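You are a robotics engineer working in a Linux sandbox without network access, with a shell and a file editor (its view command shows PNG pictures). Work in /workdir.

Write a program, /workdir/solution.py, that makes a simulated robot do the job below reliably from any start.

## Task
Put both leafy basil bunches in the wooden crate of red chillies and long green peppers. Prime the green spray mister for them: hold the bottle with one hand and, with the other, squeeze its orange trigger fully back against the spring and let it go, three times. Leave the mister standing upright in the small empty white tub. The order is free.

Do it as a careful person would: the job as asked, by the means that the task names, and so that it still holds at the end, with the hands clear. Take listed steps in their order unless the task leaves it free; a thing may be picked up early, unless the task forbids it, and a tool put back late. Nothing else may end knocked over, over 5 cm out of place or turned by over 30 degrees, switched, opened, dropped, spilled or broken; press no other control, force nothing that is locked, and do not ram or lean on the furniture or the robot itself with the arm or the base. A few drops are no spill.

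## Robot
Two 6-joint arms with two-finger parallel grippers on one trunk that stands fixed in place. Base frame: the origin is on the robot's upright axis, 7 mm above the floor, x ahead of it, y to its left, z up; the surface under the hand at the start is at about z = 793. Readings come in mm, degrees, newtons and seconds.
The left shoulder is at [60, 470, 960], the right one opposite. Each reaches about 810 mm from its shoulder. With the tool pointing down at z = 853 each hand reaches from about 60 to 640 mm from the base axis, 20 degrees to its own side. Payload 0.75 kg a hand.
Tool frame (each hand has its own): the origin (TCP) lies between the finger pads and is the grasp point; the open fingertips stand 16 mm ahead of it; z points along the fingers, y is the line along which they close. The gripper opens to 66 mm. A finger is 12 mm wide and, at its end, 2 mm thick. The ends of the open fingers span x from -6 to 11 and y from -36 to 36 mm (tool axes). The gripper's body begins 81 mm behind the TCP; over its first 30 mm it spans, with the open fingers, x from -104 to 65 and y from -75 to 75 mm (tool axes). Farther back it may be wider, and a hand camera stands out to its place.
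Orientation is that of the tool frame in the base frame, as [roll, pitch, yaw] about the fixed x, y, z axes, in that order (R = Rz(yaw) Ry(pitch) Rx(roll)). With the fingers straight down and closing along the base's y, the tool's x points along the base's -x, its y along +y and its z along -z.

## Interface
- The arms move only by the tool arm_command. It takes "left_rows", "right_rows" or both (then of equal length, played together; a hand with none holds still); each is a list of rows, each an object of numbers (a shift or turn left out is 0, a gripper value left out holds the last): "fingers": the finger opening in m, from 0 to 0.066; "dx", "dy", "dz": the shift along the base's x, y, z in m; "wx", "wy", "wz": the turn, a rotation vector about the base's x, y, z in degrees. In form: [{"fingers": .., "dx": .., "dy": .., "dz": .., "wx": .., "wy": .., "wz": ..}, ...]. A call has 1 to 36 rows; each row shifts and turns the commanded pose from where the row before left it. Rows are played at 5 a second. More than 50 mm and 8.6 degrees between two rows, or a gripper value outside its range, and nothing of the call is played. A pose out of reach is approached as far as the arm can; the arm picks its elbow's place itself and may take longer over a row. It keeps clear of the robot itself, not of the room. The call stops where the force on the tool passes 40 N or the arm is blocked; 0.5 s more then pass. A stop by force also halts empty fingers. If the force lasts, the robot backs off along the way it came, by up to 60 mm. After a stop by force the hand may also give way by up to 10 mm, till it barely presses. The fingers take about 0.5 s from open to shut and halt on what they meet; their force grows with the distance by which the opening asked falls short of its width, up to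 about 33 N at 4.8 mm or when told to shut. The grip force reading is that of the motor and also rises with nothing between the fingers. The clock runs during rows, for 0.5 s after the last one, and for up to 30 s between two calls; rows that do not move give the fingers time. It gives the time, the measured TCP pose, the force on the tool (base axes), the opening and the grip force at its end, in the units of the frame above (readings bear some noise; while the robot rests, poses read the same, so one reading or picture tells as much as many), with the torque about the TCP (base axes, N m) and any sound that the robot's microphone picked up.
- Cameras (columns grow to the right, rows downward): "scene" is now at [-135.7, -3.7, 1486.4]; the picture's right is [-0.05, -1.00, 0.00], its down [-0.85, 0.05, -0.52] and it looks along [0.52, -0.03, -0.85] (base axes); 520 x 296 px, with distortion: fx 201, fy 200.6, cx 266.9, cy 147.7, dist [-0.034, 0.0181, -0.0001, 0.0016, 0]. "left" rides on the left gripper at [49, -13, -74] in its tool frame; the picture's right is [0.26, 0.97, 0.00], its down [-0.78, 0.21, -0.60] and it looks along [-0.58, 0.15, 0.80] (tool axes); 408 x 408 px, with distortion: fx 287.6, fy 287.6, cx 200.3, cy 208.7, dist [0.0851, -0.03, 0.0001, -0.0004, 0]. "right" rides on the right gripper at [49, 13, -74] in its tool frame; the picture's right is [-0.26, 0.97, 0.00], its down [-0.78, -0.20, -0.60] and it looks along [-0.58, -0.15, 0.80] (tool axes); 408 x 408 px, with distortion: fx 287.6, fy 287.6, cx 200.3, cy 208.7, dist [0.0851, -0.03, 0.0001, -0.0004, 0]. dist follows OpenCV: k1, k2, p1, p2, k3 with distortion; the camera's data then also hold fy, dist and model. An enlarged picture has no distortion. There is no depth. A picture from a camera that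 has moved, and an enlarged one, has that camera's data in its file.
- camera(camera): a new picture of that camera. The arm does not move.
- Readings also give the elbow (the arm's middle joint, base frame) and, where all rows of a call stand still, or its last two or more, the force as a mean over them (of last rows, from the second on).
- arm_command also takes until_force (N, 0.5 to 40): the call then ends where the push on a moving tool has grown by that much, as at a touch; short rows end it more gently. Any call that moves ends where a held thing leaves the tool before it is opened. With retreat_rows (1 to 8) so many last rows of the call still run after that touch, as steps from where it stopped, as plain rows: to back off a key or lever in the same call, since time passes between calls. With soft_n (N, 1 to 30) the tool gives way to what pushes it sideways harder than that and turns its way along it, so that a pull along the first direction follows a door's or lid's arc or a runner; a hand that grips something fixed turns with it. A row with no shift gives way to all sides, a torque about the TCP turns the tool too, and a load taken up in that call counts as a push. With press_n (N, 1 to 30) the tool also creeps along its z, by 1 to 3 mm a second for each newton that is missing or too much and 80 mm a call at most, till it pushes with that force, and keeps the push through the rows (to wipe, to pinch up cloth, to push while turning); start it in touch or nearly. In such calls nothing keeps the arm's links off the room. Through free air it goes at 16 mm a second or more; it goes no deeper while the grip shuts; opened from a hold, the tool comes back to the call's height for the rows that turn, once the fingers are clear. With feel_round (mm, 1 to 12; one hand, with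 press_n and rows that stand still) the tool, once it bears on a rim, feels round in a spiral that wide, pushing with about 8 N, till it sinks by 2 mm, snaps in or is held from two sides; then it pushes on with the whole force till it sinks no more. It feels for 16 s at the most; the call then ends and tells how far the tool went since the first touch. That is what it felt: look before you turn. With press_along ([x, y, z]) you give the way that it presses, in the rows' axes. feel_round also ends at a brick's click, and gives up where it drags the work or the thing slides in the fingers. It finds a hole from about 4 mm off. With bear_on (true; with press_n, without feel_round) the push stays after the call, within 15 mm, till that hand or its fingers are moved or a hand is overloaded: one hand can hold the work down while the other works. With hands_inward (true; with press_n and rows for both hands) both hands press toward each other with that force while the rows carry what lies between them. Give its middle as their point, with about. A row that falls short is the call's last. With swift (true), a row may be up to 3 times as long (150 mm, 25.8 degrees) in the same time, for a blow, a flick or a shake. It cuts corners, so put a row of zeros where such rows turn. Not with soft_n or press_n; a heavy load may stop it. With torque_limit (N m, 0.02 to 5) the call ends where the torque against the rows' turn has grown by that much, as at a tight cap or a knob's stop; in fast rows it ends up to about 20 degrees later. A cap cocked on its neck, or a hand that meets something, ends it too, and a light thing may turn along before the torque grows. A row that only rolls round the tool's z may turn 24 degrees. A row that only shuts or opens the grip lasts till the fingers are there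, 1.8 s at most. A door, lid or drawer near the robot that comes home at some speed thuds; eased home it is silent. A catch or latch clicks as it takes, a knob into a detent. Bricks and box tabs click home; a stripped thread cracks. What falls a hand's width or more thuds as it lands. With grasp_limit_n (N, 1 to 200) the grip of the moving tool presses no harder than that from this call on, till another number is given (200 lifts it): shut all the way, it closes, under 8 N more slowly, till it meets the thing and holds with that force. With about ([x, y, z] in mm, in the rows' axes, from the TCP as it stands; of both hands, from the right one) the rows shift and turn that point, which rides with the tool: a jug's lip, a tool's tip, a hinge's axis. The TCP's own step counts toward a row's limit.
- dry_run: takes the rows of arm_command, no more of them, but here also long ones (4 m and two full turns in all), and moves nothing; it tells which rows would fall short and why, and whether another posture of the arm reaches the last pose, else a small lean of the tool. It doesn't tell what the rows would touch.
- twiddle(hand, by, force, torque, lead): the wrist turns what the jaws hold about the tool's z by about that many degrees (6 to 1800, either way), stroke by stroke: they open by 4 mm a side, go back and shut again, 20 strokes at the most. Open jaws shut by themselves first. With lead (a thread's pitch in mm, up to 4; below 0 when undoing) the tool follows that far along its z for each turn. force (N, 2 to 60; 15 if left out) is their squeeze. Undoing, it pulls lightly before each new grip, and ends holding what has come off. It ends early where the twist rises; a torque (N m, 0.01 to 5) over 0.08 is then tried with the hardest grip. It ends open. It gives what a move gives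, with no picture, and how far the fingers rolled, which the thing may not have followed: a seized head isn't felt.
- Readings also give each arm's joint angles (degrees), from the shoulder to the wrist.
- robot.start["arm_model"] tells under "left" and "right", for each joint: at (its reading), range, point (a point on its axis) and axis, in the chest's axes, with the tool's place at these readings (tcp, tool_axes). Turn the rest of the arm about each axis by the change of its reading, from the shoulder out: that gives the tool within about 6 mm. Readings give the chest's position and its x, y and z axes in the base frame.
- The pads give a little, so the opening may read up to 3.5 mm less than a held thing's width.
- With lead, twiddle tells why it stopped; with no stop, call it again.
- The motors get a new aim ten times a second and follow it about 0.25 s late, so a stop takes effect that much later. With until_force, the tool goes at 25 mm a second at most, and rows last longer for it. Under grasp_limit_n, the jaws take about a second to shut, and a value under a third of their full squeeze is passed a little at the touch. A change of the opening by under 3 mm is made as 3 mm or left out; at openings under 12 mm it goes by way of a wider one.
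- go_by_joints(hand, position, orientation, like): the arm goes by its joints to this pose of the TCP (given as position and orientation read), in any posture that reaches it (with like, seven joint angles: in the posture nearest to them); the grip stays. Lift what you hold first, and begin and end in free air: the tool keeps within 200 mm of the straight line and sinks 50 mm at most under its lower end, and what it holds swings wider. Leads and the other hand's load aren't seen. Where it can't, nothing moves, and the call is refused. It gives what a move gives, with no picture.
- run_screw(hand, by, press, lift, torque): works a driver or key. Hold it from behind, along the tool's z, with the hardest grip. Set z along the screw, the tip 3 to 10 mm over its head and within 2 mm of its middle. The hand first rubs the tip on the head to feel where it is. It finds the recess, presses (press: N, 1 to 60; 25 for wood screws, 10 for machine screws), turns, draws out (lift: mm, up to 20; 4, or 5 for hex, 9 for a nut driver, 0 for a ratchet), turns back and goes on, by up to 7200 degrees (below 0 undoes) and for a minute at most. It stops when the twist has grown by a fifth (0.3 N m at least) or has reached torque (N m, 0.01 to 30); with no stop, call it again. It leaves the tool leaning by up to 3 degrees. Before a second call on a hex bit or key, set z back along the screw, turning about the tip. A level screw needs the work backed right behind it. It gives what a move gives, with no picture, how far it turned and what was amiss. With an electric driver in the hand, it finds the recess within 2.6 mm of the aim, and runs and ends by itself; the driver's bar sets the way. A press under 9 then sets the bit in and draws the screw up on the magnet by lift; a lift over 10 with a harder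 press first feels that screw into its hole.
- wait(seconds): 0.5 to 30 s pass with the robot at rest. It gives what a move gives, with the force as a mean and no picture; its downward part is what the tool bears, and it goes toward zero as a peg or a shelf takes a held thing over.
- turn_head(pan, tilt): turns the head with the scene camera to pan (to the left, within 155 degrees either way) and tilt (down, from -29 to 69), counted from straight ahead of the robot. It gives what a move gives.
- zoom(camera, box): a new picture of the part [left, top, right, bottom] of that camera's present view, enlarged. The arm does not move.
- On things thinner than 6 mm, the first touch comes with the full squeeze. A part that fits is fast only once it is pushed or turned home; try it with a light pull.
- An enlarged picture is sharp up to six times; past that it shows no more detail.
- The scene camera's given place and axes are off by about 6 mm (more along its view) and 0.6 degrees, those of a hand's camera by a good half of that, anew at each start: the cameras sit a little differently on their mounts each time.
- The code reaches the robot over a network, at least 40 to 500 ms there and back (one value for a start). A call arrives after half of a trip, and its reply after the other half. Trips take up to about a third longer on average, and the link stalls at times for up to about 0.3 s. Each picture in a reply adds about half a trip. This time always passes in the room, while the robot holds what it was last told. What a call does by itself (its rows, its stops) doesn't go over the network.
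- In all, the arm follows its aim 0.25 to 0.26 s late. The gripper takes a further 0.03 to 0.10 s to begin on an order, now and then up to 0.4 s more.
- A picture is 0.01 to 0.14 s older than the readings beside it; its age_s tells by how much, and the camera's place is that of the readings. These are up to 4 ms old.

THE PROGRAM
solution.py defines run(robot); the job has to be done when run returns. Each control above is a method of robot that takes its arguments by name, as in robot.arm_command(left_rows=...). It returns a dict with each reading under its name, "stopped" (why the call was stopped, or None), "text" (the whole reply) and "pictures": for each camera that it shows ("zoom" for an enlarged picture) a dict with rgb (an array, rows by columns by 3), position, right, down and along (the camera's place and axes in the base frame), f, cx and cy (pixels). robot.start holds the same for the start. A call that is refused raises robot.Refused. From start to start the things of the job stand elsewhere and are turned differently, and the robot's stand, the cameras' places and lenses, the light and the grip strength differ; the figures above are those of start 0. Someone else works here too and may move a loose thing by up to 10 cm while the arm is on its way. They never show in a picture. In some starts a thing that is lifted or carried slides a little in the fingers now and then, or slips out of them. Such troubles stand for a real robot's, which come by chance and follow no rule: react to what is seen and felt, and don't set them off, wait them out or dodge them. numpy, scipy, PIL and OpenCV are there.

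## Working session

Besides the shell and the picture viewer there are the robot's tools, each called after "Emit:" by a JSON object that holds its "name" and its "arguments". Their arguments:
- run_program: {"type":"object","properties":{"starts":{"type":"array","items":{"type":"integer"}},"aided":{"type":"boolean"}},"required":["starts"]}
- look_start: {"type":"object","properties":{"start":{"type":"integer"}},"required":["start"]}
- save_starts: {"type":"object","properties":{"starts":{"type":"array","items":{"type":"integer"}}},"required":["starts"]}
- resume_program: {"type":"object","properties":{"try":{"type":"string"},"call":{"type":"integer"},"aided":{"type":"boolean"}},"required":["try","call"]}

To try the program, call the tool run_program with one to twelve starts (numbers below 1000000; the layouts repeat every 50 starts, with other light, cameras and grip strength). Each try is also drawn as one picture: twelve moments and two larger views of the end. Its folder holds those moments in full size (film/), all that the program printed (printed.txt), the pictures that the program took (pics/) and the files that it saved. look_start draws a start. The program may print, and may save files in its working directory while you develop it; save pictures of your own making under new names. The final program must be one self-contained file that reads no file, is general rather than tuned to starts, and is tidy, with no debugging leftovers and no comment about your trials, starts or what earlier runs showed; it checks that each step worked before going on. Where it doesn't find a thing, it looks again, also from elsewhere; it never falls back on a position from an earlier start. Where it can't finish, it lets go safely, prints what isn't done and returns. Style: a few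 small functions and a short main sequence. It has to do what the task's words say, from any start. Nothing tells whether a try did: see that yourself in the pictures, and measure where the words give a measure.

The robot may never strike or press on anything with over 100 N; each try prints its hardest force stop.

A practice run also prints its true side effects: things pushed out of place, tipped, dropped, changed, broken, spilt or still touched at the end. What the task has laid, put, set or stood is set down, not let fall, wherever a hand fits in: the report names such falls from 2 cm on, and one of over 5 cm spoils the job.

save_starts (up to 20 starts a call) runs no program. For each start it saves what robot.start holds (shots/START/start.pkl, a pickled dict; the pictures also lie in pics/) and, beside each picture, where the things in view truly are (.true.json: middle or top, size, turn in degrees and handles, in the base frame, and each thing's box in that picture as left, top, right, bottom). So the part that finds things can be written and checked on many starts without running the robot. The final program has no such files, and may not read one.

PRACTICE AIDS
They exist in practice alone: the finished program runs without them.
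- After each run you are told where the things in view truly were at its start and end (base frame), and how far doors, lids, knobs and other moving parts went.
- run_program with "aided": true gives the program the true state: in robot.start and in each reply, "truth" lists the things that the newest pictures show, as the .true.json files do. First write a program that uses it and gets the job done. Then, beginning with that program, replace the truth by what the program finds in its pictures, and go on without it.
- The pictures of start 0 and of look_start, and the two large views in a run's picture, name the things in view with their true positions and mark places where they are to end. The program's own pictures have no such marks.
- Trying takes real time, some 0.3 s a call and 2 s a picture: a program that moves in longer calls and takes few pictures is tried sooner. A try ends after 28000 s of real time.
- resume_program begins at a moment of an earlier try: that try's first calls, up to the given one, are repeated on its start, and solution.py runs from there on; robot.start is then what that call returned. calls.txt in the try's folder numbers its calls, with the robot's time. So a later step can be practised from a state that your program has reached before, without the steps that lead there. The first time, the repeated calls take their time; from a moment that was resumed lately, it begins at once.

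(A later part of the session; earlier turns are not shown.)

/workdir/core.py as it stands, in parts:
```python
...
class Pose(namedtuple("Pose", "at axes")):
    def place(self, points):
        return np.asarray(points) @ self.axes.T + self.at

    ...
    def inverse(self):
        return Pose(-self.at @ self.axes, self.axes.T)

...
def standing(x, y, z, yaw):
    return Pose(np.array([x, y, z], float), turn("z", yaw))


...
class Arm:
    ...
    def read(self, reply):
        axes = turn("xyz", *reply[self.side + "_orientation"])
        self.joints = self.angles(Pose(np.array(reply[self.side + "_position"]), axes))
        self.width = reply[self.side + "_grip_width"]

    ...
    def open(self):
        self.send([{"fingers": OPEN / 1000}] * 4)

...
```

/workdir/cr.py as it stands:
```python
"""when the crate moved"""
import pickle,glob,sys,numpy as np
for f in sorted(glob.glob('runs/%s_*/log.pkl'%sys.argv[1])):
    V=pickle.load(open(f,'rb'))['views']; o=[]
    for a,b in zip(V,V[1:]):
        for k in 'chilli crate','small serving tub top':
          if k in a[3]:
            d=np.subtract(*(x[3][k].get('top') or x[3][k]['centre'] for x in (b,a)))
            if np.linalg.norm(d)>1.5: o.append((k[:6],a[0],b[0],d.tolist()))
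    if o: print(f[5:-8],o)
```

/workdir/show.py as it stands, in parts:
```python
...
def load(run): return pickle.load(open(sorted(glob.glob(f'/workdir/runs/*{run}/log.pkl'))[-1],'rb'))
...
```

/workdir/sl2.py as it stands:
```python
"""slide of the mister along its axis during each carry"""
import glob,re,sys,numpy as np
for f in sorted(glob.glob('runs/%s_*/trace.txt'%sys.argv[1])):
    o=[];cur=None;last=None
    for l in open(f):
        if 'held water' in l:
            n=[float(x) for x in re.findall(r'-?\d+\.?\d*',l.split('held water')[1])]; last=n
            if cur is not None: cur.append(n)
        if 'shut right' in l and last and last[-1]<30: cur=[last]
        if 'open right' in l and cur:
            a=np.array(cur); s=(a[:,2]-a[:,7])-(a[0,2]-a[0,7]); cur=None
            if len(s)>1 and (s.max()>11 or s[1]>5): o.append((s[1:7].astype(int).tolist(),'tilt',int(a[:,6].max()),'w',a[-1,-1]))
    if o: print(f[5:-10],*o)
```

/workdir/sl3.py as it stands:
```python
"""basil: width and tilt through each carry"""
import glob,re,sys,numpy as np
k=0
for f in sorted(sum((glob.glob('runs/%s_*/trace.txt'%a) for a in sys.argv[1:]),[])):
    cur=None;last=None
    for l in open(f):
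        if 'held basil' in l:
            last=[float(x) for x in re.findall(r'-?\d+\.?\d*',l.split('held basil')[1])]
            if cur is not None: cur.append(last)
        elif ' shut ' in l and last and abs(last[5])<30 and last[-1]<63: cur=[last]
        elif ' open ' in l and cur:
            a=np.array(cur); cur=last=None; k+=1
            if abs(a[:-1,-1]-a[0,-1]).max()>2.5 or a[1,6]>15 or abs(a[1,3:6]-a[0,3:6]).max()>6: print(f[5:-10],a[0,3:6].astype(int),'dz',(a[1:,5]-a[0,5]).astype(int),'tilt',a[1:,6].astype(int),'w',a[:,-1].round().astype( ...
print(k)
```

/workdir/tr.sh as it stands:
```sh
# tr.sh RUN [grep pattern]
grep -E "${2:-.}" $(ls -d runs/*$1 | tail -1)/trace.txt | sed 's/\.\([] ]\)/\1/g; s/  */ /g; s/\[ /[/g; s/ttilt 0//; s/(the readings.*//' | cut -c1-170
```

Emit:
{"name": "run_program", "arguments": {"starts": [127,177,150,200,153,156,157,164,171,174,179,189], "aided": true}}

```text
start 127: the program ran to its end; ended at 483 s after 221 calls; force stops 0; side effects: none; picture: runs/045_start127/film.png
truly, at the start (base frame, mm): basil bunch middle [289.0, -102.0, 840.0], turned 1.0 degrees; chilli crate middle [338.0, 148.0, 845.0], turned -89.0 degrees; basil bunch middle [291.0, -203.0, 832.0], turned -92.0 degrees; water mister middle [347.0, -430.0, 916.0], turned -8.0 degrees; water mister trigger middle [316.0, -426.0, 984.0], turned to -0.0 degrees (shut 0.0, open 20.0); small serving tub top [433.0, -251.0, 807.0], turned -89.0 degrees; yellow plum tomato middle [599.0, 426.0, 934.0], turned 24.0 degrees; orange tomato middle [508.0, 315.0, 913.0], turned -78.0 degrees; yellow plum tomato middle [631.0, 401.0, 953.0], turned 91.0 degrees; yellow plum tomato middle [598.0, 355.0, 932.0], turned -32.0 degrees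; yellow plum tomato middle [614.0, 392.0, 914.0], turned 153.0 degrees; yellow plum tomato middle [603.0, 422.0, 891.0], turned 3.0 degrees; orange tomato middle [582.0, 270.0, 960.0], turned -67.0 degrees; yellow plum tomato middle [593.0, 381.0, 889.0], turned 74.0 degrees; yellow plum tomato middle [644.0, 335.0, 955.0], turned -133.0 degrees; small tomato punnet middle [623.0, 381.0, 909.0], turned -100.0 degrees
truly, at the end (base frame, mm): basil bunch middle [398.0, 66.0, 884.0], turned 92.0 degrees; chilli crate middle [339.0, 149.0, 845.0], turned -89.0 degrees; basil bunch middle [295.0, 80.0, 871.0], turned 125.0 degrees; water mister middle [429.0, -241.0, 920.0], turned -89.0 degrees; water mister trigger middle [429.0, -210.0, 988.0], turned to -0.0 degrees (shut 0.0, open 20.0); small serving tub top [433.0, -251.0, 807.0], turned -89.0 degrees; orange tomato middle [508.0, 315.0, 913.0], turned -78.0 degrees; yellow plum tomato middle [599.0, 426.0, 934.0], turned 24.0 degrees; long green pepper middle [337.0, 277.0, 839.0], turned 0.0 degrees; long green pepper middle [351.0, 301.0, 817.0], turned -14.0 degrees; pickling cucumber middle [588.0, -345.0, 933.0], turned -64.0 degrees; long green pepper middle [306.0, 288.0, 817.0], turned -8.0 degrees; long green pepper middle [246.0, 233.0, 859.0], turned -101.0 degrees; yellow plum tomato middle [631.0, 401.0, 953.0], turned 91.0 degrees; yellow plum tomato middle [598.0, 355.0, 932.0], turned -32.0 degrees; pickling cucumber middle [582.0, -356.0, 905.0], turned -80.0 degrees
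truly, parts that move: water mister trigger turns from 0 (shut) to 20 (open) degrees: -0 at the start, -0 to 20 on the way, -0 at the end
Looking again: stopped in row 7 (right hand): the held thing left the tool; the commanded pose is now the measured one
Done.

start 177: the program ran to its end; ended at 398 s after 208 calls; force stops 0; side effects: none; picture: runs/045_start177/film.png
truly, at the start (base frame, mm): basil bunch middle [289.0, -102.0, 827.0], turned 1.0 degrees; chilli crate middle [338.0, 148.0, 832.0], turned -89.0 degrees; basil bunch middle [291.0, -203.0, 819.0], turned -92.0 degrees; water mister middle [347.0, -430.0, 903.0], turned -8.0 degrees; water mister trigger middle [316.0, -426.0, 971.0], turned to -0.0 degrees (shut 0.0, open 20.0); small serving tub top [433.0, -251.0, 794.0], turned -89.0 degrees; yellow oxheart tomato middle [494.0, 21.0, 929.0], turned -77.0 degrees; red chilli middle [343.0, 41.0, 819.0], turned -174.0 degrees; red chilli middle [293.0, 37.0, 803.0], turned 6.0 degrees; red chilli middle [326.0, 50.0, 806.0], turned -168.0 degrees; red chilli middle [318.0, 68.0, 803.0], turned -177.0 degrees; red chilli middle [342.0, 80.0, 819.0], turned -169.0 degrees; red chilli middle [400.0, 61.0, 841.0], turned -150.0 degrees; red chilli middle [335.0, 15.0, 801.0], turned -17.0 degrees; long green pepper middle [338.0, 178.0, 861.0], turned 100.0 degrees; red chilli middle [259.0, 77.0, 803.0], turned 108.0 degrees
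truly, at the end (base frame, mm): basil bunch middle [321.0, 73.0, 886.0], turned 79.0 degrees; chilli crate middle [338.0, 148.0, 832.0], turned -89.0 degrees; basil bunch middle [407.0, 43.0, 851.0], turned 125.0 degrees; water mister middle [422.0, -241.0, 907.0], turned -87.0 degrees; water mister trigger middle [420.0, -210.0, 975.0], turned to -0.0 degrees (shut 0.0, open 20.0); orange tomato middle [508.0, 315.0, 900.0], turned -78.0 degrees; yellow plum tomato middle [599.0, 426.0, 921.0], turned 24.0 degrees; long green pepper middle [336.0, 277.0, 827.0], turned 1.0 degrees; pickling cucumber middle [588.0, -345.0, 920.0], turned -64.0 degrees; long green pepper middle [351.0, 300.0, 804.0], turned -14.0 degrees; long green pepper middle [245.0, 234.0, 847.0], turned -101.0 degrees; long green pepper middle [306.0, 287.0, 804.0], turned -8.0 degrees; yellow plum tomato middle [631.0, 401.0, 940.0], turned 91.0 degrees; pickling cucumber middle [582.0, -356.0, 892.0], turned -80.0 degrees; yellow plum tomato middle [598.0, 355.0, 919.0], turned -32.0 degrees; pickling cucumber middle [612.0, -428.0, 887.0], turned -85.0 degrees
truly, parts that move: water mister trigger turns from 0 (shut) to 20 (open) degrees: -0 at the start, -0 to 20 on the way, -0 at the end
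Done.

start 150: the program ran to its end; ended at 371 s after 206 calls; force stops 0; side effects: none; picture: runs/045_start150/film.png
truly, at the start (base frame, mm): basil bunch middle [321.0, 83.0, 828.0], turned -2.0 degrees; chilli crate middle [380.0, 331.0, 833.0], turned -92.0 degrees; basil bunch middle [296.0, -18.0, 820.0], turned -89.0 degrees; water mister middle [403.0, -206.0, 904.0], turned -42.0 degrees; water mister trigger middle [380.0, -186.0, 972.0], turned to -0.0 degrees (shut 0.0, open 20.0); small serving tub top [458.0, -72.0, 795.0], turned -92.0 degrees; yellow oxheart tomato middle [531.0, 197.0, 930.0], turned -80.0 degrees; long green pepper middle [382.0, 361.0, 862.0], turned 97.0 degrees; red chilli middle [381.0, 224.0, 820.0], turned -177.0 degrees; small serving tub middle [458.0, -72.0, 819.0], turned -92.0 degrees; long green pepper middle [344.0, 350.0, 843.0], turned 83.0 degrees; long green pepper middle [350.0, 389.0, 866.0], turned 92.0 degrees; red chilli middle [330.0, 221.0, 804.0], turned 4.0 degrees; red chilli middle [357.0, 252.0, 803.0], turned -179.0 degrees; yellow oxheart tomato middle [593.0, 213.0, 983.0], turned -73.0 degrees; red chilli middle [382.0, 262.0, 820.0], turned -171.0 degrees
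truly, at the end (base frame, mm): basil bunch middle [432.0, 250.0, 873.0], turned 96.0 degrees; chilli crate middle [380.0, 331.0, 833.0], turned -92.0 degrees; basil bunch middle [340.0, 261.0, 866.0], turned 99.0 degrees; water mister middle [462.0, -61.0, 908.0], turned -94.0 degrees; water mister trigger middle [464.0, -31.0, 976.0], turned to -0.0 degrees (shut 0.0, open 20.0); small serving tub top [458.0, -72.0, 794.0], turned -92.0 degrees; long green pepper middle [303.0, 395.0, 859.0], turned -111.0 degrees; long green pepper middle [294.0, 419.0, 850.0], turned -101.0 degrees; long green pepper middle [351.0, 388.0, 866.0], turned 93.0 degrees; long green pepper middle [327.0, 391.0, 851.0], turned -101.0 degrees; long green pepper middle [321.0, 401.0, 834.0], turned -107.0 degrees; long green pepper middle [380.0, 357.0, 860.0], turned 96.0 degrees; long green pepper middle [384.0, 460.0, 828.0], turned -2.0 degrees; long green pepper middle [368.0, 359.0, 846.0], turned 84.0 degrees; long green pepper middle [389.0, 365.0, 844.0], turned -97.0 degrees; long green pepper middle [355.0, 471.0, 805.0], turned -10.0 degrees
truly, parts that move: water mister trigger turns from 0 (shut) to 20 (open) degrees: -0 at the start, -0 to 20 on the way, -0 at the end
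Done.

start 200: the program ran to its end; ended at 534 s after 241 calls; force stops 0; side effects: none; picture: runs/045_start200/film.png
truly, at the start (base frame, mm): basil bunch middle [318.0, -17.0, 833.0], turned -2.0 degrees; chilli crate middle [377.0, 231.0, 838.0], turned -92.0 degrees; basil bunch middle [293.0, -118.0, 825.0], turned -89.0 degrees; water mister middle [400.0, -306.0, 909.0], turned -42.0 degrees; water mister trigger middle [377.0, -286.0, 977.0], turned to -0.0 degrees (shut 0.0, open 20.0); small serving tub top [455.0, -172.0, 800.0], turned -92.0 degrees; red chilli middle [327.0, 121.0, 809.0], turned 4.0 degrees; red chilli middle [378.0, 124.0, 825.0], turned -177.0 degrees; red chilli middle [354.0, 151.0, 809.0], turned -179.0 degrees; red chilli middle [296.0, 163.0, 810.0], turned 106.0 degrees; red chilli middle [361.0, 134.0, 812.0], turned -171.0 degrees; red chilli middle [280.0, 161.0, 808.0], turned 97.0 degrees; red chilli middle [369.0, 98.0, 807.0], turned -19.0 degrees; red chilli middle [379.0, 162.0, 825.0], turned -171.0 degrees; long green pepper middle [341.0, 250.0, 848.0], turned 83.0 degrees; pickling cucumber middle [590.0, -196.0, 946.0], turned 92.0 degrees
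truly, at the end (base frame, mm): basil bunch middle [425.0, 162.0, 882.0], turned 95.0 degrees; chilli crate middle [377.0, 231.0, 838.0], turned -92.0 degrees; basil bunch middle [333.0, 163.0, 872.0], turned 100.0 degrees; water mister middle [456.0, -164.0, 913.0], turned -91.0 degrees; water mister trigger middle [456.0, -134.0, 981.0], turned to -0.0 degrees (shut 0.0, open 20.0); small serving tub top [455.0, -172.0, 800.0], turned -92.0 degrees; long green pepper middle [291.0, 319.0, 856.0], turned -101.0 degrees; long green pepper middle [300.0, 295.0, 864.0], turned -111.0 degrees; long green pepper middle [348.0, 288.0, 871.0], turned 93.0 degrees; long green pepper middle [381.0, 359.0, 833.0], turned -2.0 degrees; long green pepper middle [323.0, 291.0, 856.0], turned -101.0 degrees; long green pepper middle [352.0, 371.0, 810.0], turned -11.0 degrees; long green pepper middle [318.0, 301.0, 840.0], turned -107.0 degrees; long green pepper middle [397.0, 382.0, 810.0], turned -17.0 degrees; orange tomato middle [555.0, 390.0, 906.0], turned -80.0 degrees; long green pepper middle [341.0, 332.0, 813.0], turned -41.0 degrees
truly, parts that move: water mister trigger turns from 0 (shut) to 20 (open) degrees: -0 at the start, -0 to 20 on the way, -0 at the end
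Looking again: the basil is not where it was
Done.

start 153: the program ran to its end; ended at 432 s after 233 calls; force stops 0; side effects: none; picture: runs/045_start153/film.png
truly, at the start (base frame, mm): basil bunch middle [340.0, 2.0, 840.0], turned 5.0 degrees; chilli crate middle [372.0, 254.0, 845.0], turned -85.0 degrees; basil bunch middle [348.0, -87.0, 832.0], turned 5.0 degrees; water mister middle [374.0, -199.0, 916.0], turned 110.0 degrees; water mister trigger middle [384.0, -227.0, 984.0], turned to -0.0 degrees (shut 0.0, open 20.0); small serving tub top [507.0, -192.0, 807.0], turned 8.0 degrees; red chilli middle [334.0, 140.0, 817.0], turned 10.0 degrees; red chilli middle [384.0, 148.0, 832.0], turned -170.0 degrees; red chilli middle [298.0, 178.0, 817.0], turned 112.0 degrees; red chilli middle [357.0, 173.0, 816.0], turned -173.0 degrees; red chilli middle [282.0, 175.0, 815.0], turned 103.0 degrees; red chilli middle [366.0, 156.0, 819.0], turned -164.0 degrees; small serving tub middle [507.0, -192.0, 831.0], turned 8.0 degrees; long green pepper middle [334.0, 270.0, 855.0], turned 89.0 degrees; red chilli middle [378.0, 122.0, 815.0], turned -13.0 degrees; yellow oxheart tomato middle [536.0, 138.0, 942.0], turned -73.0 degrees
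truly, at the end (base frame, mm): basil bunch middle [426.0, 189.0, 888.0], turned 104.0 degrees; chilli crate middle [372.0, 254.0, 845.0], turned -85.0 degrees; basil bunch middle [342.0, 178.0, 878.0], turned 107.0 degrees; water mister middle [516.0, -188.0, 920.0], turned -171.0 degrees; water mister trigger middle [546.0, -183.0, 988.0], turned to -0.0 degrees (shut 0.0, open 20.0); long green pepper middle [276.0, 333.0, 863.0], turned -94.0 degrees; long green pepper middle [288.0, 309.0, 872.0], turned -105.0 degrees; long green pepper middle [336.0, 309.0, 879.0], turned 99.0 degrees; long green pepper middle [361.0, 383.0, 840.0], turned 5.0 degrees; orange tomato middle [531.0, 432.0, 913.0], turned -74.0 degrees; long green pepper middle [311.0, 308.0, 863.0], turned -94.0 degrees; long green pepper middle [330.0, 391.0, 817.0], turned -4.0 degrees; long green pepper middle [374.0, 407.0, 817.0], turned -11.0 degrees; long green pepper middle [305.0, 318.0, 846.0], turned -100.0 degrees; long green pepper middle [373.0, 349.0, 834.0], turned 34.0 degrees; long green pepper middle [324.0, 351.0, 820.0], turned -35.0 degrees
truly, parts that move: water mister trigger turns from 0 (shut) to 20 (open) degrees: -0 at the start, -0 to 20 on the way, -0 at the end
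Looking again: stopped in row 12 (left hand): the held thing left the tool; the commanded pose is now the measured one
Done.

start 156: the program ran to its end; ended at 382 s after 212 calls; force stops 0; side effects: none; picture: runs/045_start156/film.png
truly, at the start (base frame, mm): basil bunch middle [305.0, -95.0, 833.0], turned -2.0 degrees; chilli crate middle [367.0, 152.0, 838.0], turned -92.0 degrees; basil bunch middle [310.0, -225.0, 825.0], turned -169.0 degrees; water mister middle [327.0, -395.0, 909.0], turned -94.0 degrees; water mister trigger middle [329.0, -364.0, 977.0], turned to -0.0 degrees (shut 0.0, open 20.0); small serving tub top [440.0, -252.0, 800.0], turned -92.0 degrees; red chilli middle [367.0, 45.0, 825.0], turned -177.0 degrees; red chilli middle [316.0, 43.0, 810.0], turned 3.0 degrees; red chilli middle [343.0, 73.0, 809.0], turned -180.0 degrees; red chilli middle [350.0, 55.0, 812.0], turned -171.0 degrees; red chilli middle [357.0, 19.0, 808.0], turned -20.0 degrees; red chilli middle [285.0, 85.0, 810.0], turned 105.0 degrees; yellow oxheart tomato middle [516.0, 17.0, 935.0], turned -80.0 degrees; red chilli middle [269.0, 83.0, 808.0], turned 97.0 degrees; red chilli middle [368.0, 83.0, 826.0], turned -172.0 degrees; long green pepper middle [331.0, 171.0, 848.0], turned 82.0 degrees
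truly, at the end (base frame, mm): basil bunch middle [406.0, 67.0, 883.0], turned 90.0 degrees; chilli crate middle [367.0, 151.0, 838.0], turned -92.0 degrees; basil bunch middle [336.0, 76.0, 874.0], turned 90.0 degrees; water mister middle [439.0, -244.0, 913.0], turned -93.0 degrees; water mister trigger middle [440.0, -213.0, 981.0], turned to -0.0 degrees (shut 0.0, open 20.0); small serving tub top [440.0, -252.0, 800.0], turned -92.0 degrees; pickling cucumber middle [591.0, -355.0, 927.0], turned -67.0 degrees; long green pepper middle [279.0, 242.0, 853.0], turned -104.0 degrees; pickling cucumber middle [584.0, -364.0, 898.0], turned -83.0 degrees; long green pepper middle [373.0, 279.0, 832.0], turned -2.0 degrees; pickling cucumber middle [610.0, -439.0, 893.0], turned -88.0 degrees; long green pepper middle [343.0, 292.0, 810.0], turned -11.0 degrees; long green pepper middle [389.0, 303.0, 810.0], turned -18.0 degrees; pickling cucumber middle [575.0, -277.0, 946.0], turned 92.0 degrees; long green pepper middle [291.0, 219.0, 852.0], turned -112.0 degrees; orange tomato middle [547.0, 309.0, 906.0], turned -81.0 degrees
truly, parts that move: water mister trigger turns from 0 (shut) to 20 (open) degrees: -0 at the start, -0 to 20 on the way, -0 at the end
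Done.

start 157: the program ran to its end; ended at 462 s after 239 calls; force stops 0; side effects: none; picture: runs/045_start157/film.png
truly, at the start (base frame, mm): basil bunch middle [322.0, -65.0, 845.0], turned -3.0 degrees; chilli crate middle [387.0, 182.0, 850.0], turned -93.0 degrees; basil bunch middle [310.0, -237.0, 837.0], turned 43.0 degrees; water mister middle [368.0, -382.0, 921.0], turned 140.0 degrees; small serving tub top [441.0, -237.0, 812.0], turned 85.0 degrees; orange tomato middle [568.0, 337.0, 918.0], turned -82.0 degrees; pickling cucumber middle [591.0, -249.0, 958.0], turned 91.0 degrees; long green pepper middle [393.0, 310.0, 845.0], turned -4.0 degrees; yellow plum tomato middle [666.0, 442.0, 939.0], turned 20.0 degrees; small serving tub middle [441.0, -237.0, 836.0], turned 85.0 degrees; long green pepper middle [410.0, 333.0, 822.0], turned -18.0 degrees; long green pepper middle [358.0, 241.0, 883.0], turned 91.0 degrees; yellow plum tomato middle [661.0, 371.0, 937.0], turned -35.0 degrees; long green pepper middle [303.0, 272.0, 867.0], turned -102.0 degrees; long green pepper middle [365.0, 323.0, 822.0], turned -12.0 degrees; orange tomato middle [639.0, 287.0, 965.0], turned -70.0 degrees
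truly, at the end (base frame, mm): basil bunch middle [435.0, 93.0, 890.0], turned 89.0 degrees; chilli crate middle [387.0, 180.0, 850.0], turned -93.0 degrees; basil bunch middle [347.0, 108.0, 882.0], turned 59.0 degrees; water mister middle [435.0, -229.0, 925.0], turned -94.0 degrees; water mister trigger middle [437.0, -198.0, 993.0], turned to -0.0 degrees (shut 0.0, open 20.0); long green pepper middle [301.0, 270.0, 863.0], turned -105.0 degrees; long green pepper middle [393.0, 308.0, 844.0], turned -4.0 degrees; long green pepper middle [364.0, 321.0, 822.0], turned -11.0 degrees; long green pepper middle [313.0, 246.0, 863.0], turned -113.0 degrees; long green pepper middle [410.0, 332.0, 822.0], turned -18.0 degrees; long green pepper middle [339.0, 238.0, 863.0], turned -111.0 degrees; long green pepper middle [331.0, 250.0, 848.0], turned -104.0 degrees; long green pepper middle [352.0, 282.0, 824.0], turned -43.0 degrees; orange tomato middle [568.0, 337.0, 918.0], turned -82.0 degrees; long green pepper middle [401.0, 271.0, 839.0], turned 29.0 degrees; long green pepper middle [348.0, 199.0, 870.0], turned 83.0 degrees
truly, parts that move: water mister trigger turns from 0 (shut) to 20 (open) degrees: -0 at the start, -0 to 20 on the way, -0 at the end
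Looking again: the basil is not where it was
Looking again: stopped in row 8 (right hand): the held thing left the tool; the commanded pose is now the measured one
Done.

start 164: the program ran to its end; ended at 510 s after 237 calls; force stops 0; side effects: none; picture: runs/045_start164/film.png
truly, at the start (base frame, mm): basil bunch middle [375.0, 9.0, 836.0], turned -5.0 degrees; chilli crate middle [449.0, 253.0, 840.0], turned -95.0 degrees; basil bunch middle [367.0, -80.0, 828.0], turned -5.0 degrees; water mister middle [506.0, -288.0, 912.0], turned 160.0 degrees; small serving tub top [502.0, -154.0, 802.0], turned -95.0 degrees; red chilli middle [364.0, 190.0, 812.0], turned 102.0 degrees; red chilli middle [421.0, 175.0, 811.0], turned 177.0 degrees; red chilli middle [427.0, 157.0, 814.0], turned -174.0 degrees; red chilli middle [443.0, 146.0, 828.0], turned -180.0 degrees; small serving tub middle [502.0, -154.0, 827.0], turned -95.0 degrees; red chilli middle [446.0, 184.0, 828.0], turned -175.0 degrees; long green pepper middle [414.0, 274.0, 851.0], turned 80.0 degrees; red chilli middle [486.0, 127.0, 813.0], turned 168.0 degrees; red chilli middle [479.0, 174.0, 814.0], turned 163.0 degrees; pink beef tomato middle [510.0, 24.0, 836.0], turned -86.0 degrees; red chilli middle [502.0, 160.0, 850.0], turned -156.0 degrees
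truly, at the end (base frame, mm): basil bunch middle [490.0, 175.0, 885.0], turned 87.0 degrees; chilli crate middle [449.0, 253.0, 840.0], turned -95.0 degrees; basil bunch middle [378.0, 187.0, 858.0], turned 108.0 degrees; water mister middle [505.0, -148.0, 916.0], turned -96.0 degrees; water mister trigger middle [508.0, -118.0, 983.0], turned to -0.0 degrees (shut 0.0, open 20.0); small serving tub top [502.0, -153.0, 802.0], turned -95.0 degrees; long green pepper middle [366.0, 347.0, 855.0], turned -107.0 degrees; long green pepper middle [375.0, 322.0, 864.0], turned -114.0 degrees; long green pepper middle [399.0, 316.0, 858.0], turned -104.0 degrees; long green pepper middle [423.0, 311.0, 874.0], turned 88.0 degrees; long green pepper middle [395.0, 326.0, 842.0], turned -110.0 degrees; long green pepper middle [431.0, 395.0, 812.0], turned -14.0 degrees; long green pepper middle [461.0, 380.0, 835.0], turned -3.0 degrees; long green pepper middle [418.0, 356.0, 815.0], turned -45.0 degrees; long green pepper middle [355.0, 294.0, 825.0], turned 84.0 degrees; long green pepper middle [477.0, 403.0, 812.0], turned -20.0 degrees
truly, parts that move: water mister trigger turns from 0 (shut) to 20 (open) degrees: -0 at the start, -0 to 20 on the way, -0 at the end
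Looking again: the basil is not where it was
Done.

start 171: the program ran to its end; ended at 455 s after 228 calls; force stops 0; side effects: none; picture: runs/045_start171/film.png
truly, at the start (base frame, mm): basil bunch middle [393.0, 7.0, 827.0], turned -7.0 degrees; chilli crate middle [473.0, 248.0, 832.0], turned -97.0 degrees; basil bunch middle [350.0, -171.0, 820.0], turned -12.0 degrees; water mister middle [521.0, -299.0, 903.0], turned 171.0 degrees; water mister trigger middle [552.0, -304.0, 971.0], turned to -0.0 degrees (shut 0.0, open 20.0); small serving tub top [522.0, -182.0, 794.0], turned -20.0 degrees; red chilli middle [387.0, 188.0, 804.0], turned 101.0 degrees; red chilli middle [443.0, 172.0, 803.0], turned 176.0 degrees; red chilli middle [449.0, 153.0, 806.0], turned -176.0 degrees; red chilli middle [465.0, 142.0, 819.0], turned 179.0 degrees; red chilli middle [469.0, 180.0, 820.0], turned -176.0 degrees; long green pepper middle [439.0, 271.0, 842.0], turned 78.0 degrees; pink beef tomato middle [528.0, 19.0, 827.0], turned -88.0 degrees; red chilli middle [501.0, 169.0, 806.0], turned 161.0 degrees; long green pepper middle [380.0, 292.0, 818.0], turned 83.0 degrees; red chilli middle [460.0, 203.0, 802.0], turned 177.0 degrees
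truly, at the end (base frame, mm): basil bunch middle [517.0, 159.0, 866.0], turned 86.0 degrees; chilli crate middle [473.0, 248.0, 832.0], turned -97.0 degrees; basil bunch middle [430.0, 182.0, 851.0], turned 83.0 degrees; water mister middle [527.0, -183.0, 907.0], turned 161.0 degrees; water mister trigger middle [556.0, -193.0, 975.0], turned to -0.0 degrees (shut 0.0, open 20.0); long green pepper middle [393.0, 345.0, 846.0], turned -109.0 degrees; long green pepper middle [403.0, 320.0, 846.0], turned -117.0 degrees; long green pepper middle [428.0, 311.0, 846.0], turned -115.0 degrees; long green pepper middle [449.0, 296.0, 862.0], turned 78.0 degrees; long green pepper middle [422.0, 322.0, 830.0], turned -109.0 degrees; long green pepper middle [460.0, 390.0, 804.0], turned -16.0 degrees; long green pepper middle [489.0, 375.0, 827.0], turned -7.0 degrees; long green pepper middle [445.0, 352.0, 807.0], turned -47.0 degrees; long green pepper middle [506.0, 398.0, 804.0], turned -22.0 degrees; long green pepper middle [401.0, 286.0, 813.0], turned 79.0 degrees; long green pepper middle [494.0, 338.0, 822.0], turned 24.0 degrees
truly, parts that move: water mister trigger turns from 0 (shut) to 20 (open) degrees: -0 at the start, -0 to 20 on the way, -0 at the end
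Done.

start 174: the program ran to its end; ended at 469 s after 245 calls; force stops 0; side effects: none; picture: runs/045_start174/film.png
truly, at the start (base frame, mm): basil bunch middle [380.0, 94.0, 836.0], turned 165.0 degrees; chilli crate middle [488.0, 338.0, 840.0], turned -96.0 degrees; basil bunch middle [365.0, -64.0, 828.0], turned -6.0 degrees; water mister middle [506.0, -223.0, 912.0], turned 15.0 degrees; water mister trigger middle [476.0, -231.0, 980.0], turned to -0.0 degrees (shut 0.0, open 20.0); small serving tub top [529.0, -88.0, 802.0], turned 99.0 degrees; small serving tub middle [529.0, -88.0, 827.0], turned 99.0 degrees; red chilli middle [458.0, 261.0, 811.0], turned 176.0 degrees; red chilli middle [480.0, 231.0, 828.0], turned 179.0 degrees; pickling cucumber middle [665.0, -105.0, 948.0], turned 88.0 degrees; pickling cucumber middle [674.0, -183.0, 929.0], turned -71.0 degrees; pink beef tomato middle [543.0, 108.0, 836.0], turned -87.0 degrees; pickling cucumber middle [667.0, -193.0, 901.0], turned -87.0 degrees; pickling cucumber middle [664.0, -105.0, 904.0], turned 115.0 degrees; pickling cucumber middle [659.0, -75.0, 900.0], turned 84.0 degrees; red chilli middle [484.0, 269.0, 828.0], turned -176.0 degrees
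truly, at the end (base frame, mm): basil bunch middle [529.0, 254.0, 882.0], turned 97.0 degrees; chilli crate middle [488.0, 338.0, 840.0], turned -96.0 degrees; basil bunch middle [437.0, 275.0, 873.0], turned 100.0 degrees; water mister middle [533.0, -77.0, 916.0], turned -95.0 degrees; water mister trigger middle [536.0, -46.0, 984.0], turned to -0.0 degrees (shut 0.0, open 20.0); small serving tub top [529.0, -87.0, 802.0], turned 99.0 degrees; long green pepper middle [409.0, 433.0, 858.0], turned -105.0 degrees; long green pepper middle [416.0, 408.0, 866.0], turned -116.0 degrees; long green pepper middle [439.0, 403.0, 858.0], turned -105.0 degrees; long green pepper middle [464.0, 398.0, 874.0], turned 88.0 degrees; long green pepper middle [436.0, 413.0, 841.0], turned -109.0 degrees; long green pepper middle [455.0, 360.0, 851.0], turned 78.0 degrees; long green pepper middle [489.0, 364.0, 868.0], turned 91.0 degrees; long green pepper middle [415.0, 375.0, 823.0], turned 79.0 degrees; long green pepper middle [478.0, 367.0, 853.0], turned 79.0 degrees; long green pepper middle [459.0, 442.0, 815.0], turned -46.0 degrees
truly, parts that move: water mister trigger turns from 0 (shut) to 20 (open) degrees: -0 at the start, -0 to 20 on the way, -0 at the end
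Looking again: the basil is not where it was
Done.

start 179: the program ran to its end; ended at 414 s after 210 calls; force stops 0; side effects: none; picture: runs/045_start179/film.png
truly, at the start (base frame, mm): basil bunch middle [295.0, -75.0, 833.0], turned -172.0 degrees; chilli crate middle [366.0, 191.0, 838.0], turned -86.0 degrees; basil bunch middle [338.0, -150.0, 825.0], turned 4.0 degrees; water mister middle [358.0, -401.0, 909.0], turned -85.0 degrees; water mister trigger middle [355.0, -370.0, 977.0], turned to -0.0 degrees (shut 0.0, open 20.0); small serving tub top [476.0, -248.0, 800.0], turned 8.0 degrees; red chilli middle [377.0, 85.0, 825.0], turned -171.0 degrees; red chilli middle [350.0, 110.0, 808.0], turned -174.0 degrees; red chilli middle [359.0, 93.0, 811.0], turned -165.0 degrees; red chilli middle [291.0, 116.0, 809.0], turned 112.0 degrees; red chilli middle [276.0, 113.0, 807.0], turned 103.0 degrees; red chilli middle [374.0, 123.0, 825.0], turned -165.0 degrees; yellow oxheart tomato middle [529.0, 74.0, 935.0], turned -74.0 degrees; red chilli middle [422.0, 73.0, 810.0], turned 177.0 degrees; red chilli middle [432.0, 108.0, 847.0], turned -147.0 degrees; long green pepper middle [328.0, 207.0, 848.0], turned 89.0 degrees
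truly, at the end (base frame, mm): basil bunch middle [432.0, 105.0, 869.0], turned 87.0 degrees; chilli crate middle [364.0, 187.0, 838.0], turned -86.0 degrees; basil bunch middle [344.0, 105.0, 867.0], turned 105.0 degrees; water mister middle [483.0, -244.0, 913.0], turned -173.0 degrees; water mister trigger middle [514.0, -241.0, 981.0], turned to -0.0 degrees (shut 0.0, open 20.0); orange tomato middle [527.0, 367.0, 906.0], turned -75.0 degrees; long green pepper middle [266.0, 267.0, 853.0], turned -98.0 degrees; long green pepper middle [355.0, 315.0, 832.0], turned 5.0 degrees; long green pepper middle [368.0, 340.0, 810.0], turned -11.0 degrees; long green pepper middle [324.0, 324.0, 810.0], turned -5.0 degrees; long green pepper middle [280.0, 243.0, 861.0], turned -105.0 degrees; long green pepper middle [330.0, 240.0, 871.0], turned 99.0 degrees; yellow plum tomato middle [610.0, 483.0, 927.0], turned 27.0 degrees; long green pepper middle [305.0, 241.0, 855.0], turned -95.0 degrees; long green pepper middle [367.0, 281.0, 827.0], turned 33.0 degrees; long green pepper middle [298.0, 250.0, 839.0], turned -101.0 degrees
truly, parts that move: water mister trigger turns from 0 (shut) to 20 (open) degrees: -0 at the start, -0 to 20 on the way, -0 at the end
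Done.

start 189: the program ran to its end; ended at 400 s after 219 calls; force stops 0; side effects: none; picture: runs/045_start189/film.png
truly, at the start (base frame, mm): basil bunch middle [282.0, -89.0, 846.0], turned 42.0 degrees; chilli crate middle [362.0, 188.0, 850.0], turned -90.0 degrees; basil bunch middle [290.0, -251.0, 838.0], turned 112.0 degrees; water mister middle [287.0, -397.0, 922.0], turned 96.0 degrees; water mister trigger middle [290.0, -428.0, 990.0], turned to -0.0 degrees (shut 0.0, open 20.0); small serving tub top [430.0, -259.0, 812.0], turned -85.0 degrees; orange tomato middle [534.0, 353.0, 919.0], turned -78.0 degrees; yellow plum tomato middle [625.0, 463.0, 939.0], turned 23.0 degrees; pickling cucumber middle [608.0, -308.0, 939.0], turned -64.0 degrees; pickling cucumber middle [602.0, -318.0, 911.0], turned -80.0 degrees; yellow plum tomato middle [624.0, 392.0, 938.0], turned -32.0 degrees; long green pepper middle [361.0, 317.0, 846.0], turned -1.0 degrees; long green pepper middle [377.0, 340.0, 822.0], turned -15.0 degrees; pickling cucumber middle [589.0, -231.0, 958.0], turned 94.0 degrees; orange tomato middle [608.0, 308.0, 965.0], turned -67.0 degrees; yellow plum tomato middle [657.0, 438.0, 959.0], turned 90.0 degrees
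truly, at the end (base frame, mm): basil bunch middle [419.0, 104.0, 890.0], turned 86.0 degrees; chilli crate middle [362.0, 187.0, 850.0], turned -90.0 degrees; basil bunch middle [321.0, 112.0, 877.0], turned 128.0 degrees; water mister middle [425.0, -248.0, 925.0], turned -84.0 degrees; water mister trigger middle [422.0, -217.0, 993.0], turned to -0.0 degrees (shut 0.0, open 20.0); small serving tub top [431.0, -259.0, 812.0], turned -85.0 degrees; long green pepper middle [270.0, 274.0, 865.0], turned -102.0 degrees; long green pepper middle [361.0, 316.0, 845.0], turned -1.0 degrees; orange tomato middle [534.0, 353.0, 919.0], turned -78.0 degrees; long green pepper middle [331.0, 327.0, 822.0], turned -8.0 degrees; long green pepper middle [283.0, 249.0, 873.0], turned -109.0 degrees; long green pepper middle [376.0, 340.0, 822.0], turned -15.0 degrees; long green pepper middle [331.0, 242.0, 884.0], turned 95.0 degrees; long green pepper middle [307.0, 245.0, 867.0], turned -99.0 degrees; long green pepper middle [301.0, 255.0, 851.0], turned -104.0 degrees; long green pepper middle [321.0, 287.0, 825.0], turned -40.0 degrees
truly, parts that move: water mister trigger turns from 0 (shut) to 20 (open) degrees: -0 at the start, -0 to 20 on the way, -0 at the end
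Looking again: the basil is not where it was
Done.
```

```bash
cd /workdir; cat > fin.py <<'E'
"""per run: clicks, final basil in crate frame, troubles"""
import pickle,glob,sys,re
from core import *
np.set_printoptions(precision=0,suppress=True,linewidth=200)
for f in sorted(sum((glob.glob('runs/%s_*/log.pkl'%a) for a in sys.argv[1:]),[])):
    V=pickle.load(open(f,'rb'))['views']; T=V[-1][3]; c=T['chilli crate']; C=standing(*c['centre'][:2],c['foot_top_z'][0],c['yaw']+93)
    tr=open(f[:-7]+'trace.txt').read()
    print(f[5:-8],'clicks',tr.count('click'),[x for x in re.findall(r'shut left w.*\] (\d+\.\d)\n',tr)],'thuds',tr.count('thud'),*[(k[-3:],C.inverse().place(t['centre']).astype(int).tolist(),'t%d'%t['tilt'],'f%d'%(t['foot_top_z'][0]-C.at[2])) for k,t in sorted(T.items()) if 'basil' in k and k[-3:] in('112','113')],re.findall(r'cpu \d+',tr))
E
python3 fin.py 044 045 | tr -d "',"; python3 cr.py 045; python3 sl2.py 045; python3 sl3.py 045; for s in 200 157 164 174 189; do sh tr.sh 045_start$s "basil v|not where" | grep -B2 -A1 "not where" | cut -c1-130; done
```

```text
044_start119 clicks 3 [20.0 20.0 20.0] thuds 0 (112 [-46 -67 75] t18 f29) (113 [37 -63 86] t20 f31) [cpu 75]
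044_start127 clicks 0 [] thuds 0 (112 [-70 -353 28] t0 f0) (113 [-28 -266 36] t0 f0) [cpu 52]
044_start151 clicks 3 [20.0 20.0 20.0] thuds 0 (112 [-49 -69 62] t59 f-4) (113 [39 -77 87] t15 f35) [cpu 47]
044_start152 clicks 3 [20.0 20.0 20.0] thuds 0 (112 [-44 -71 68] t54 f9) (113 [41 -86 83] t13 f33) [cpu 61]
044_start154 clicks 3 [20.0 20.0 20.0] thuds 0 (112 [-40 -78 93] t12 f51) (113 [45 -71 86] t8 f42) [cpu 62]
044_start155 clicks 3 [20.0 20.0 20.0] thuds 0 (112 [-47 -67 73] t13 f31) (113 [42 -90 80] t29 f17) [cpu 50]
044_start161 clicks 3 [20.0 20.0 20.0] thuds 0 (112 [-44 -67 75] t16 f30) (113 [43 -74 86] t15 f35) [cpu 46]
044_start162 clicks 3 [20.0 20.0 20.0] thuds 0 (112 [-35 -78 94] t21 f44) (113 [52 -76 83] t13 f34) [cpu 67]
044_start163 clicks 3 [20.0 20.0 20.0] thuds 0 (112 [-43 -75 68] t54 f8) (113 [50 -84 81] t13 f32) [cpu 47]
044_start167 clicks 3 [20.0 20.0 20.0] thuds 0 (112 [-39 -70 75] t13 f34) (113 [49 -84 83] t15 f32) [cpu 44]
044_start168 clicks 3 [20.0 20.0 20.0] thuds 0 (112 [21 -60 75] t30 f25) (113 [-45 -75 73] t50 f4) [cpu 42]
044_start175 clicks 3 [20.0 20.0 20.0] thuds 0 (112 [-49 -70 63] t58 f-4) (113 [41 -78 87] t15 f35) [cpu 43]
045_start127 clicks 3 [20.0 20.0 20.0] thuds 0 (112 [-48 -65 67] t53 f7) (113 [53 -86 80] t24 f22) [cpu 60]
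045_start150 clicks 3 [20.0 20.0 20.0] thuds 0 (112 [-41 -69 74] t19 f27) (113 [50 -81 81] t14 f32) [cpu 43]
045_start153 clicks 3 [20.0 20.0 20.0] thuds 0 (112 [-40 -71 74] t13 f33) (113 [44 -71 84] t13 f36) [cpu 60]
045_start156 clicks 3 [20.0 20.0 20.0] thuds 0 (112 [-32 -74 77] t39 f15) (113 [37 -84 86] t16 f34) [cpu 45]
045_start157 clicks 3 [20.0 20.0 20.0] thuds 0 (112 [-40 -72 73] t60 f4) (113 [48 -87 81] t23 f26) [cpu 83]
045_start164 clicks 3 [20.0 20.0 20.0] thuds 0 (112 [-68 -68 59] t7 f27) (113 [43 -76 86] t15 f35) [cpu 63]
045_start171 clicks 3 [20.0 20.0 20.0] thuds 0 (112 [-38 -68 60] t52 f-4) (113 [50 -85 75] t30 f18) [cpu 50]
045_start174 clicks 3 [20.0 20.0 20.0] thuds 0 (112 [-47 -65 74] t27 f24) (113 [45 -81 83] t14 f32) [cpu 77]
045_start177 clicks 3 [20.0 20.0 20.0] thuds 0 (112 [61 -109 60] t43 f-4) (113 [-22 -73 95] t29 f36) [cpu 46]
045_start179 clicks 3 [20.0 20.0 20.0] thuds 0 (112 [-29 -78 70] t11 f30) (113 [57 -89 72] t26 f12) [cpu 49]
045_start189 clicks 3 [20.0 20.0 20.0] thuds 0 (112 [-44 -72 68] t57 f9) (113 [52 -85 81] t25 f24) [cpu 63]
045_start200 clicks 3 [20.0 20.0 20.0] thuds 0 (112 [-45 -67 75] t19 f29) (113 [46 -69 85] t13 f36) [cpu 55]
045_start127 [('chilli', 37, 60, [0.0, 4.0, 0.0]), ('chilli', 66, 89, [1.0, -3.0, 0.0])]
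045_start157 [('chilli', 78, 99, [0.0, -2.0, 0.0])]
045_start179 [('chilli', 68, 90, [-2.0, -4.0, 0.0])]
045_start127 ([47], 'tilt', 0, 'w', np.float64(0.0))
045_start157 ([1, 11, 11, 19, 18, 18], 'tilt', 2, 'w', np.float64(23.7)) ([53], 'tilt', 0, 'w', np.float64(0.0))
045_start171 ([1, 0, 9, 10, 14, 23], 'tilt', 1, 'w', np.float64(23.8))
28
[62 142s] basil v15 | [290 -114 799] -100 ERR [-12 -2] -12 112
[65 145s] basil v16 | [319 -183 799] -116 ERR [-20 -2] -29 112
[65 145s] PRINT Looking again: the basil is not where it was
[71 157s] basil v17 | [315 -186 799] -97 ERR [-17 -6] -10 112
[61 127s] basil v15 | [301 -246 811] 39 ERR [-12 -0] -4 112
[65 131s] basil v16 | [315 -198 811] 44 ERR [-17 -4] 1 112
[65 131s] PRINT Looking again: the basil is not where it was
[72 140s] basil v17 | [307 -190 811] 36 ERR [-17 8] -7 112
[35 90s] basil v11 | [357 6 801] -9 ERR [-18 -4] -4 113
[38 93s] basil v12 | [381 -3 801] -9 ERR [-21 -3] -4 113
[38 93s] PRINT Looking again: the basil is not where it was
[45 107s] basil v13 | [341 -78 801] -13 ERR [-27 0] -8 112 | [374 -4 801] -8 ERR [-28 -5] -3 113
[35 81s] basil v11 | [391 90 799] 171 ERR [-11 1] 6 113
[37 83s] basil v12 | [425 40 799] 161 ERR [-17 -11] -2 113
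[37 83s] PRINT Looking again: the basil is not where it was
[44 94s] basil v13 | [415 20 799] 171 ERR [-6 3] 8 113 | [337 -58 799] -13 ERR [-28 3] -7 112
[35 78s] basil v11 | [269 -98 808] 53 ERR [-16 2] 11 113 | [207 -607 808] 71 ERR [-299 210] -41 112
[37 79s] basil v12 | [207 -548 808] 79 ERR [-244 189] -33 112 | [318 -114 808] -121 ERR [-12 8] -169 113
[37 79s] PRINT Looking again: the basil is not where it was
[44 91s] basil v13 | [333 -131 808] 68 ERR [-22 5] 20 113 | [284 -263 808] 119 ERR [-9 10] 7 112
```

```bash
cd /workdir && cat chg.py | head -30; sh tr.sh 045_start177 "held basil|shut|count" | head -24 | cut -c1-110
```

```text
"""chg.py NNN.. : change of the bowl region between successive whole-table views, with the place of the left hand's openings"""
import sys,glob,re
from show import *
np.set_printoptions(precision=0,suppress=True,linewidth=200)
for n in sys.argv[1:]:
  for d in sorted(glob.glob(f'runs/{n}_*')):
    try: L=pickle.load(open(d+'/log.pkl','rb'))
    except Exception: continue
    T=L['views'][1][3]; c=T['chilli crate']; C=standing(*c['centre'][:2],c['foot_top_z'][0],c['yaw']+93)
    ids=sorted({f[0] for f in L['fits'] if f[1]=='crate' and L['views'][f[0]][1]=='scene'})
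    x,y=np.meshgrid(np.arange(150,330,3),np.arange(-260,-80,3)); P=C.place(np.dstack([x,y,0*x+150])); prev=None; o=[]
    for i in ids:
        v=View(L['views'][i][2]); g=cv2.remap(cv2.GaussianBlur(v.rgb.astype(np.float32),(0,0),1.5),v.pixels(P).astype(np.float32),None,1); g/=g.mean()
        if prev is not None: o.append('%.0f'%(100*abs(g-prev).mean()))
        prev=g
    op=[C.inverse().place(np.array(m.replace('.','').split(),float)) for m in re.findall(r'open left \[(.*?)\]',open(d+'/trace.txt').read())]
    c2=L['views'][-1][3]['chilli crate']
    print(d[5:],' '.join(o),*[p for p in op if abs(p[1])<150][:2],'crate',np.subtract(c2['centre'],c['centre'])[:2])
[8 12s] count_packed [342 9] 0 level 800
[32 66s] count_packed [369 27] 0 level 793
[43 89s] held basil [286 -202 813] [-0 -5 -6] tilt 0 foot 791.0 w 49.3
[43 89s] shut right w 49.3 [285 -205 813] lean 0 q [49 28 109 1 44 -20] 
[44 92s] held basil [286 -202 915] [-0 -6 -6] tilt 0 foot 892.0 w 49.0
[45 100s] held basil [366 47 910] [-3 -3 -6] tilt 17 foot 877.0 w 49.0
[46 101s] held basil [373 68 908] [-3 -2 -6] tilt 18 foot 875.0 w 49.0
[47 103s] held basil [371 72 871] [-3 -3 -7] tilt 18 foot 837.0 w 49.0
[50 111s] held basil [352 89 939] [-65 24 90] tilt 34 foot 789.0 w 32.0
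[50 111s] shut right w 32.0 [352 86 938] lean 21 q [66 60 29 -11 73 152] 
[59 124s] count_packed [3618 27] 1 level 793
[69 144s] held basil [286 -104 814] [2 3 -13] tilt 0 foot 791.0 w 46.4
[69 144s] shut right w 46.4 [285 -107 814] lean 0 q [58 39 89 -0 52 -120] 
[70 147s] held basil [285 -103 915] [3 3 -13] tilt 0 foot 892.0 w 46.1
[71 155s] held basil [294 -9 913] [0 -0 -13] tilt 6 foot 885.0 w 46.1
[72 161s] held basil [301 61 912] [-0 3 -14] tilt 8 foot 881.0 w 46.1
[73 163s] held basil [301 70 876] [8 3 -17] tilt 19 foot 840.0 w 44.2
[76 171s] held basil [298 83 932] [-24 19 42] tilt 29 foot 827.0 w 32.0
[76 171s] shut right w 32.0 [298 80 931] lean 16 q [65 53 41 4 70 151] 
[84 184s] count_packed [3762 3825] 2 level 793
[94 199s] shut right w 23.7 [353 -432 1002] lean 1 q [7 1 102 -0 78 16] 
[119 238s] count_packed [3708 3852] 2 level 793
[130 262s] shut right w 40.0 [284 -103 903] lean 71 q [38 28 123 113 56 28] 
[149 293s] shut left w 46.7 [283 -87 946] lean 72 q [-85 51 67 83 63 67] 20.0
```

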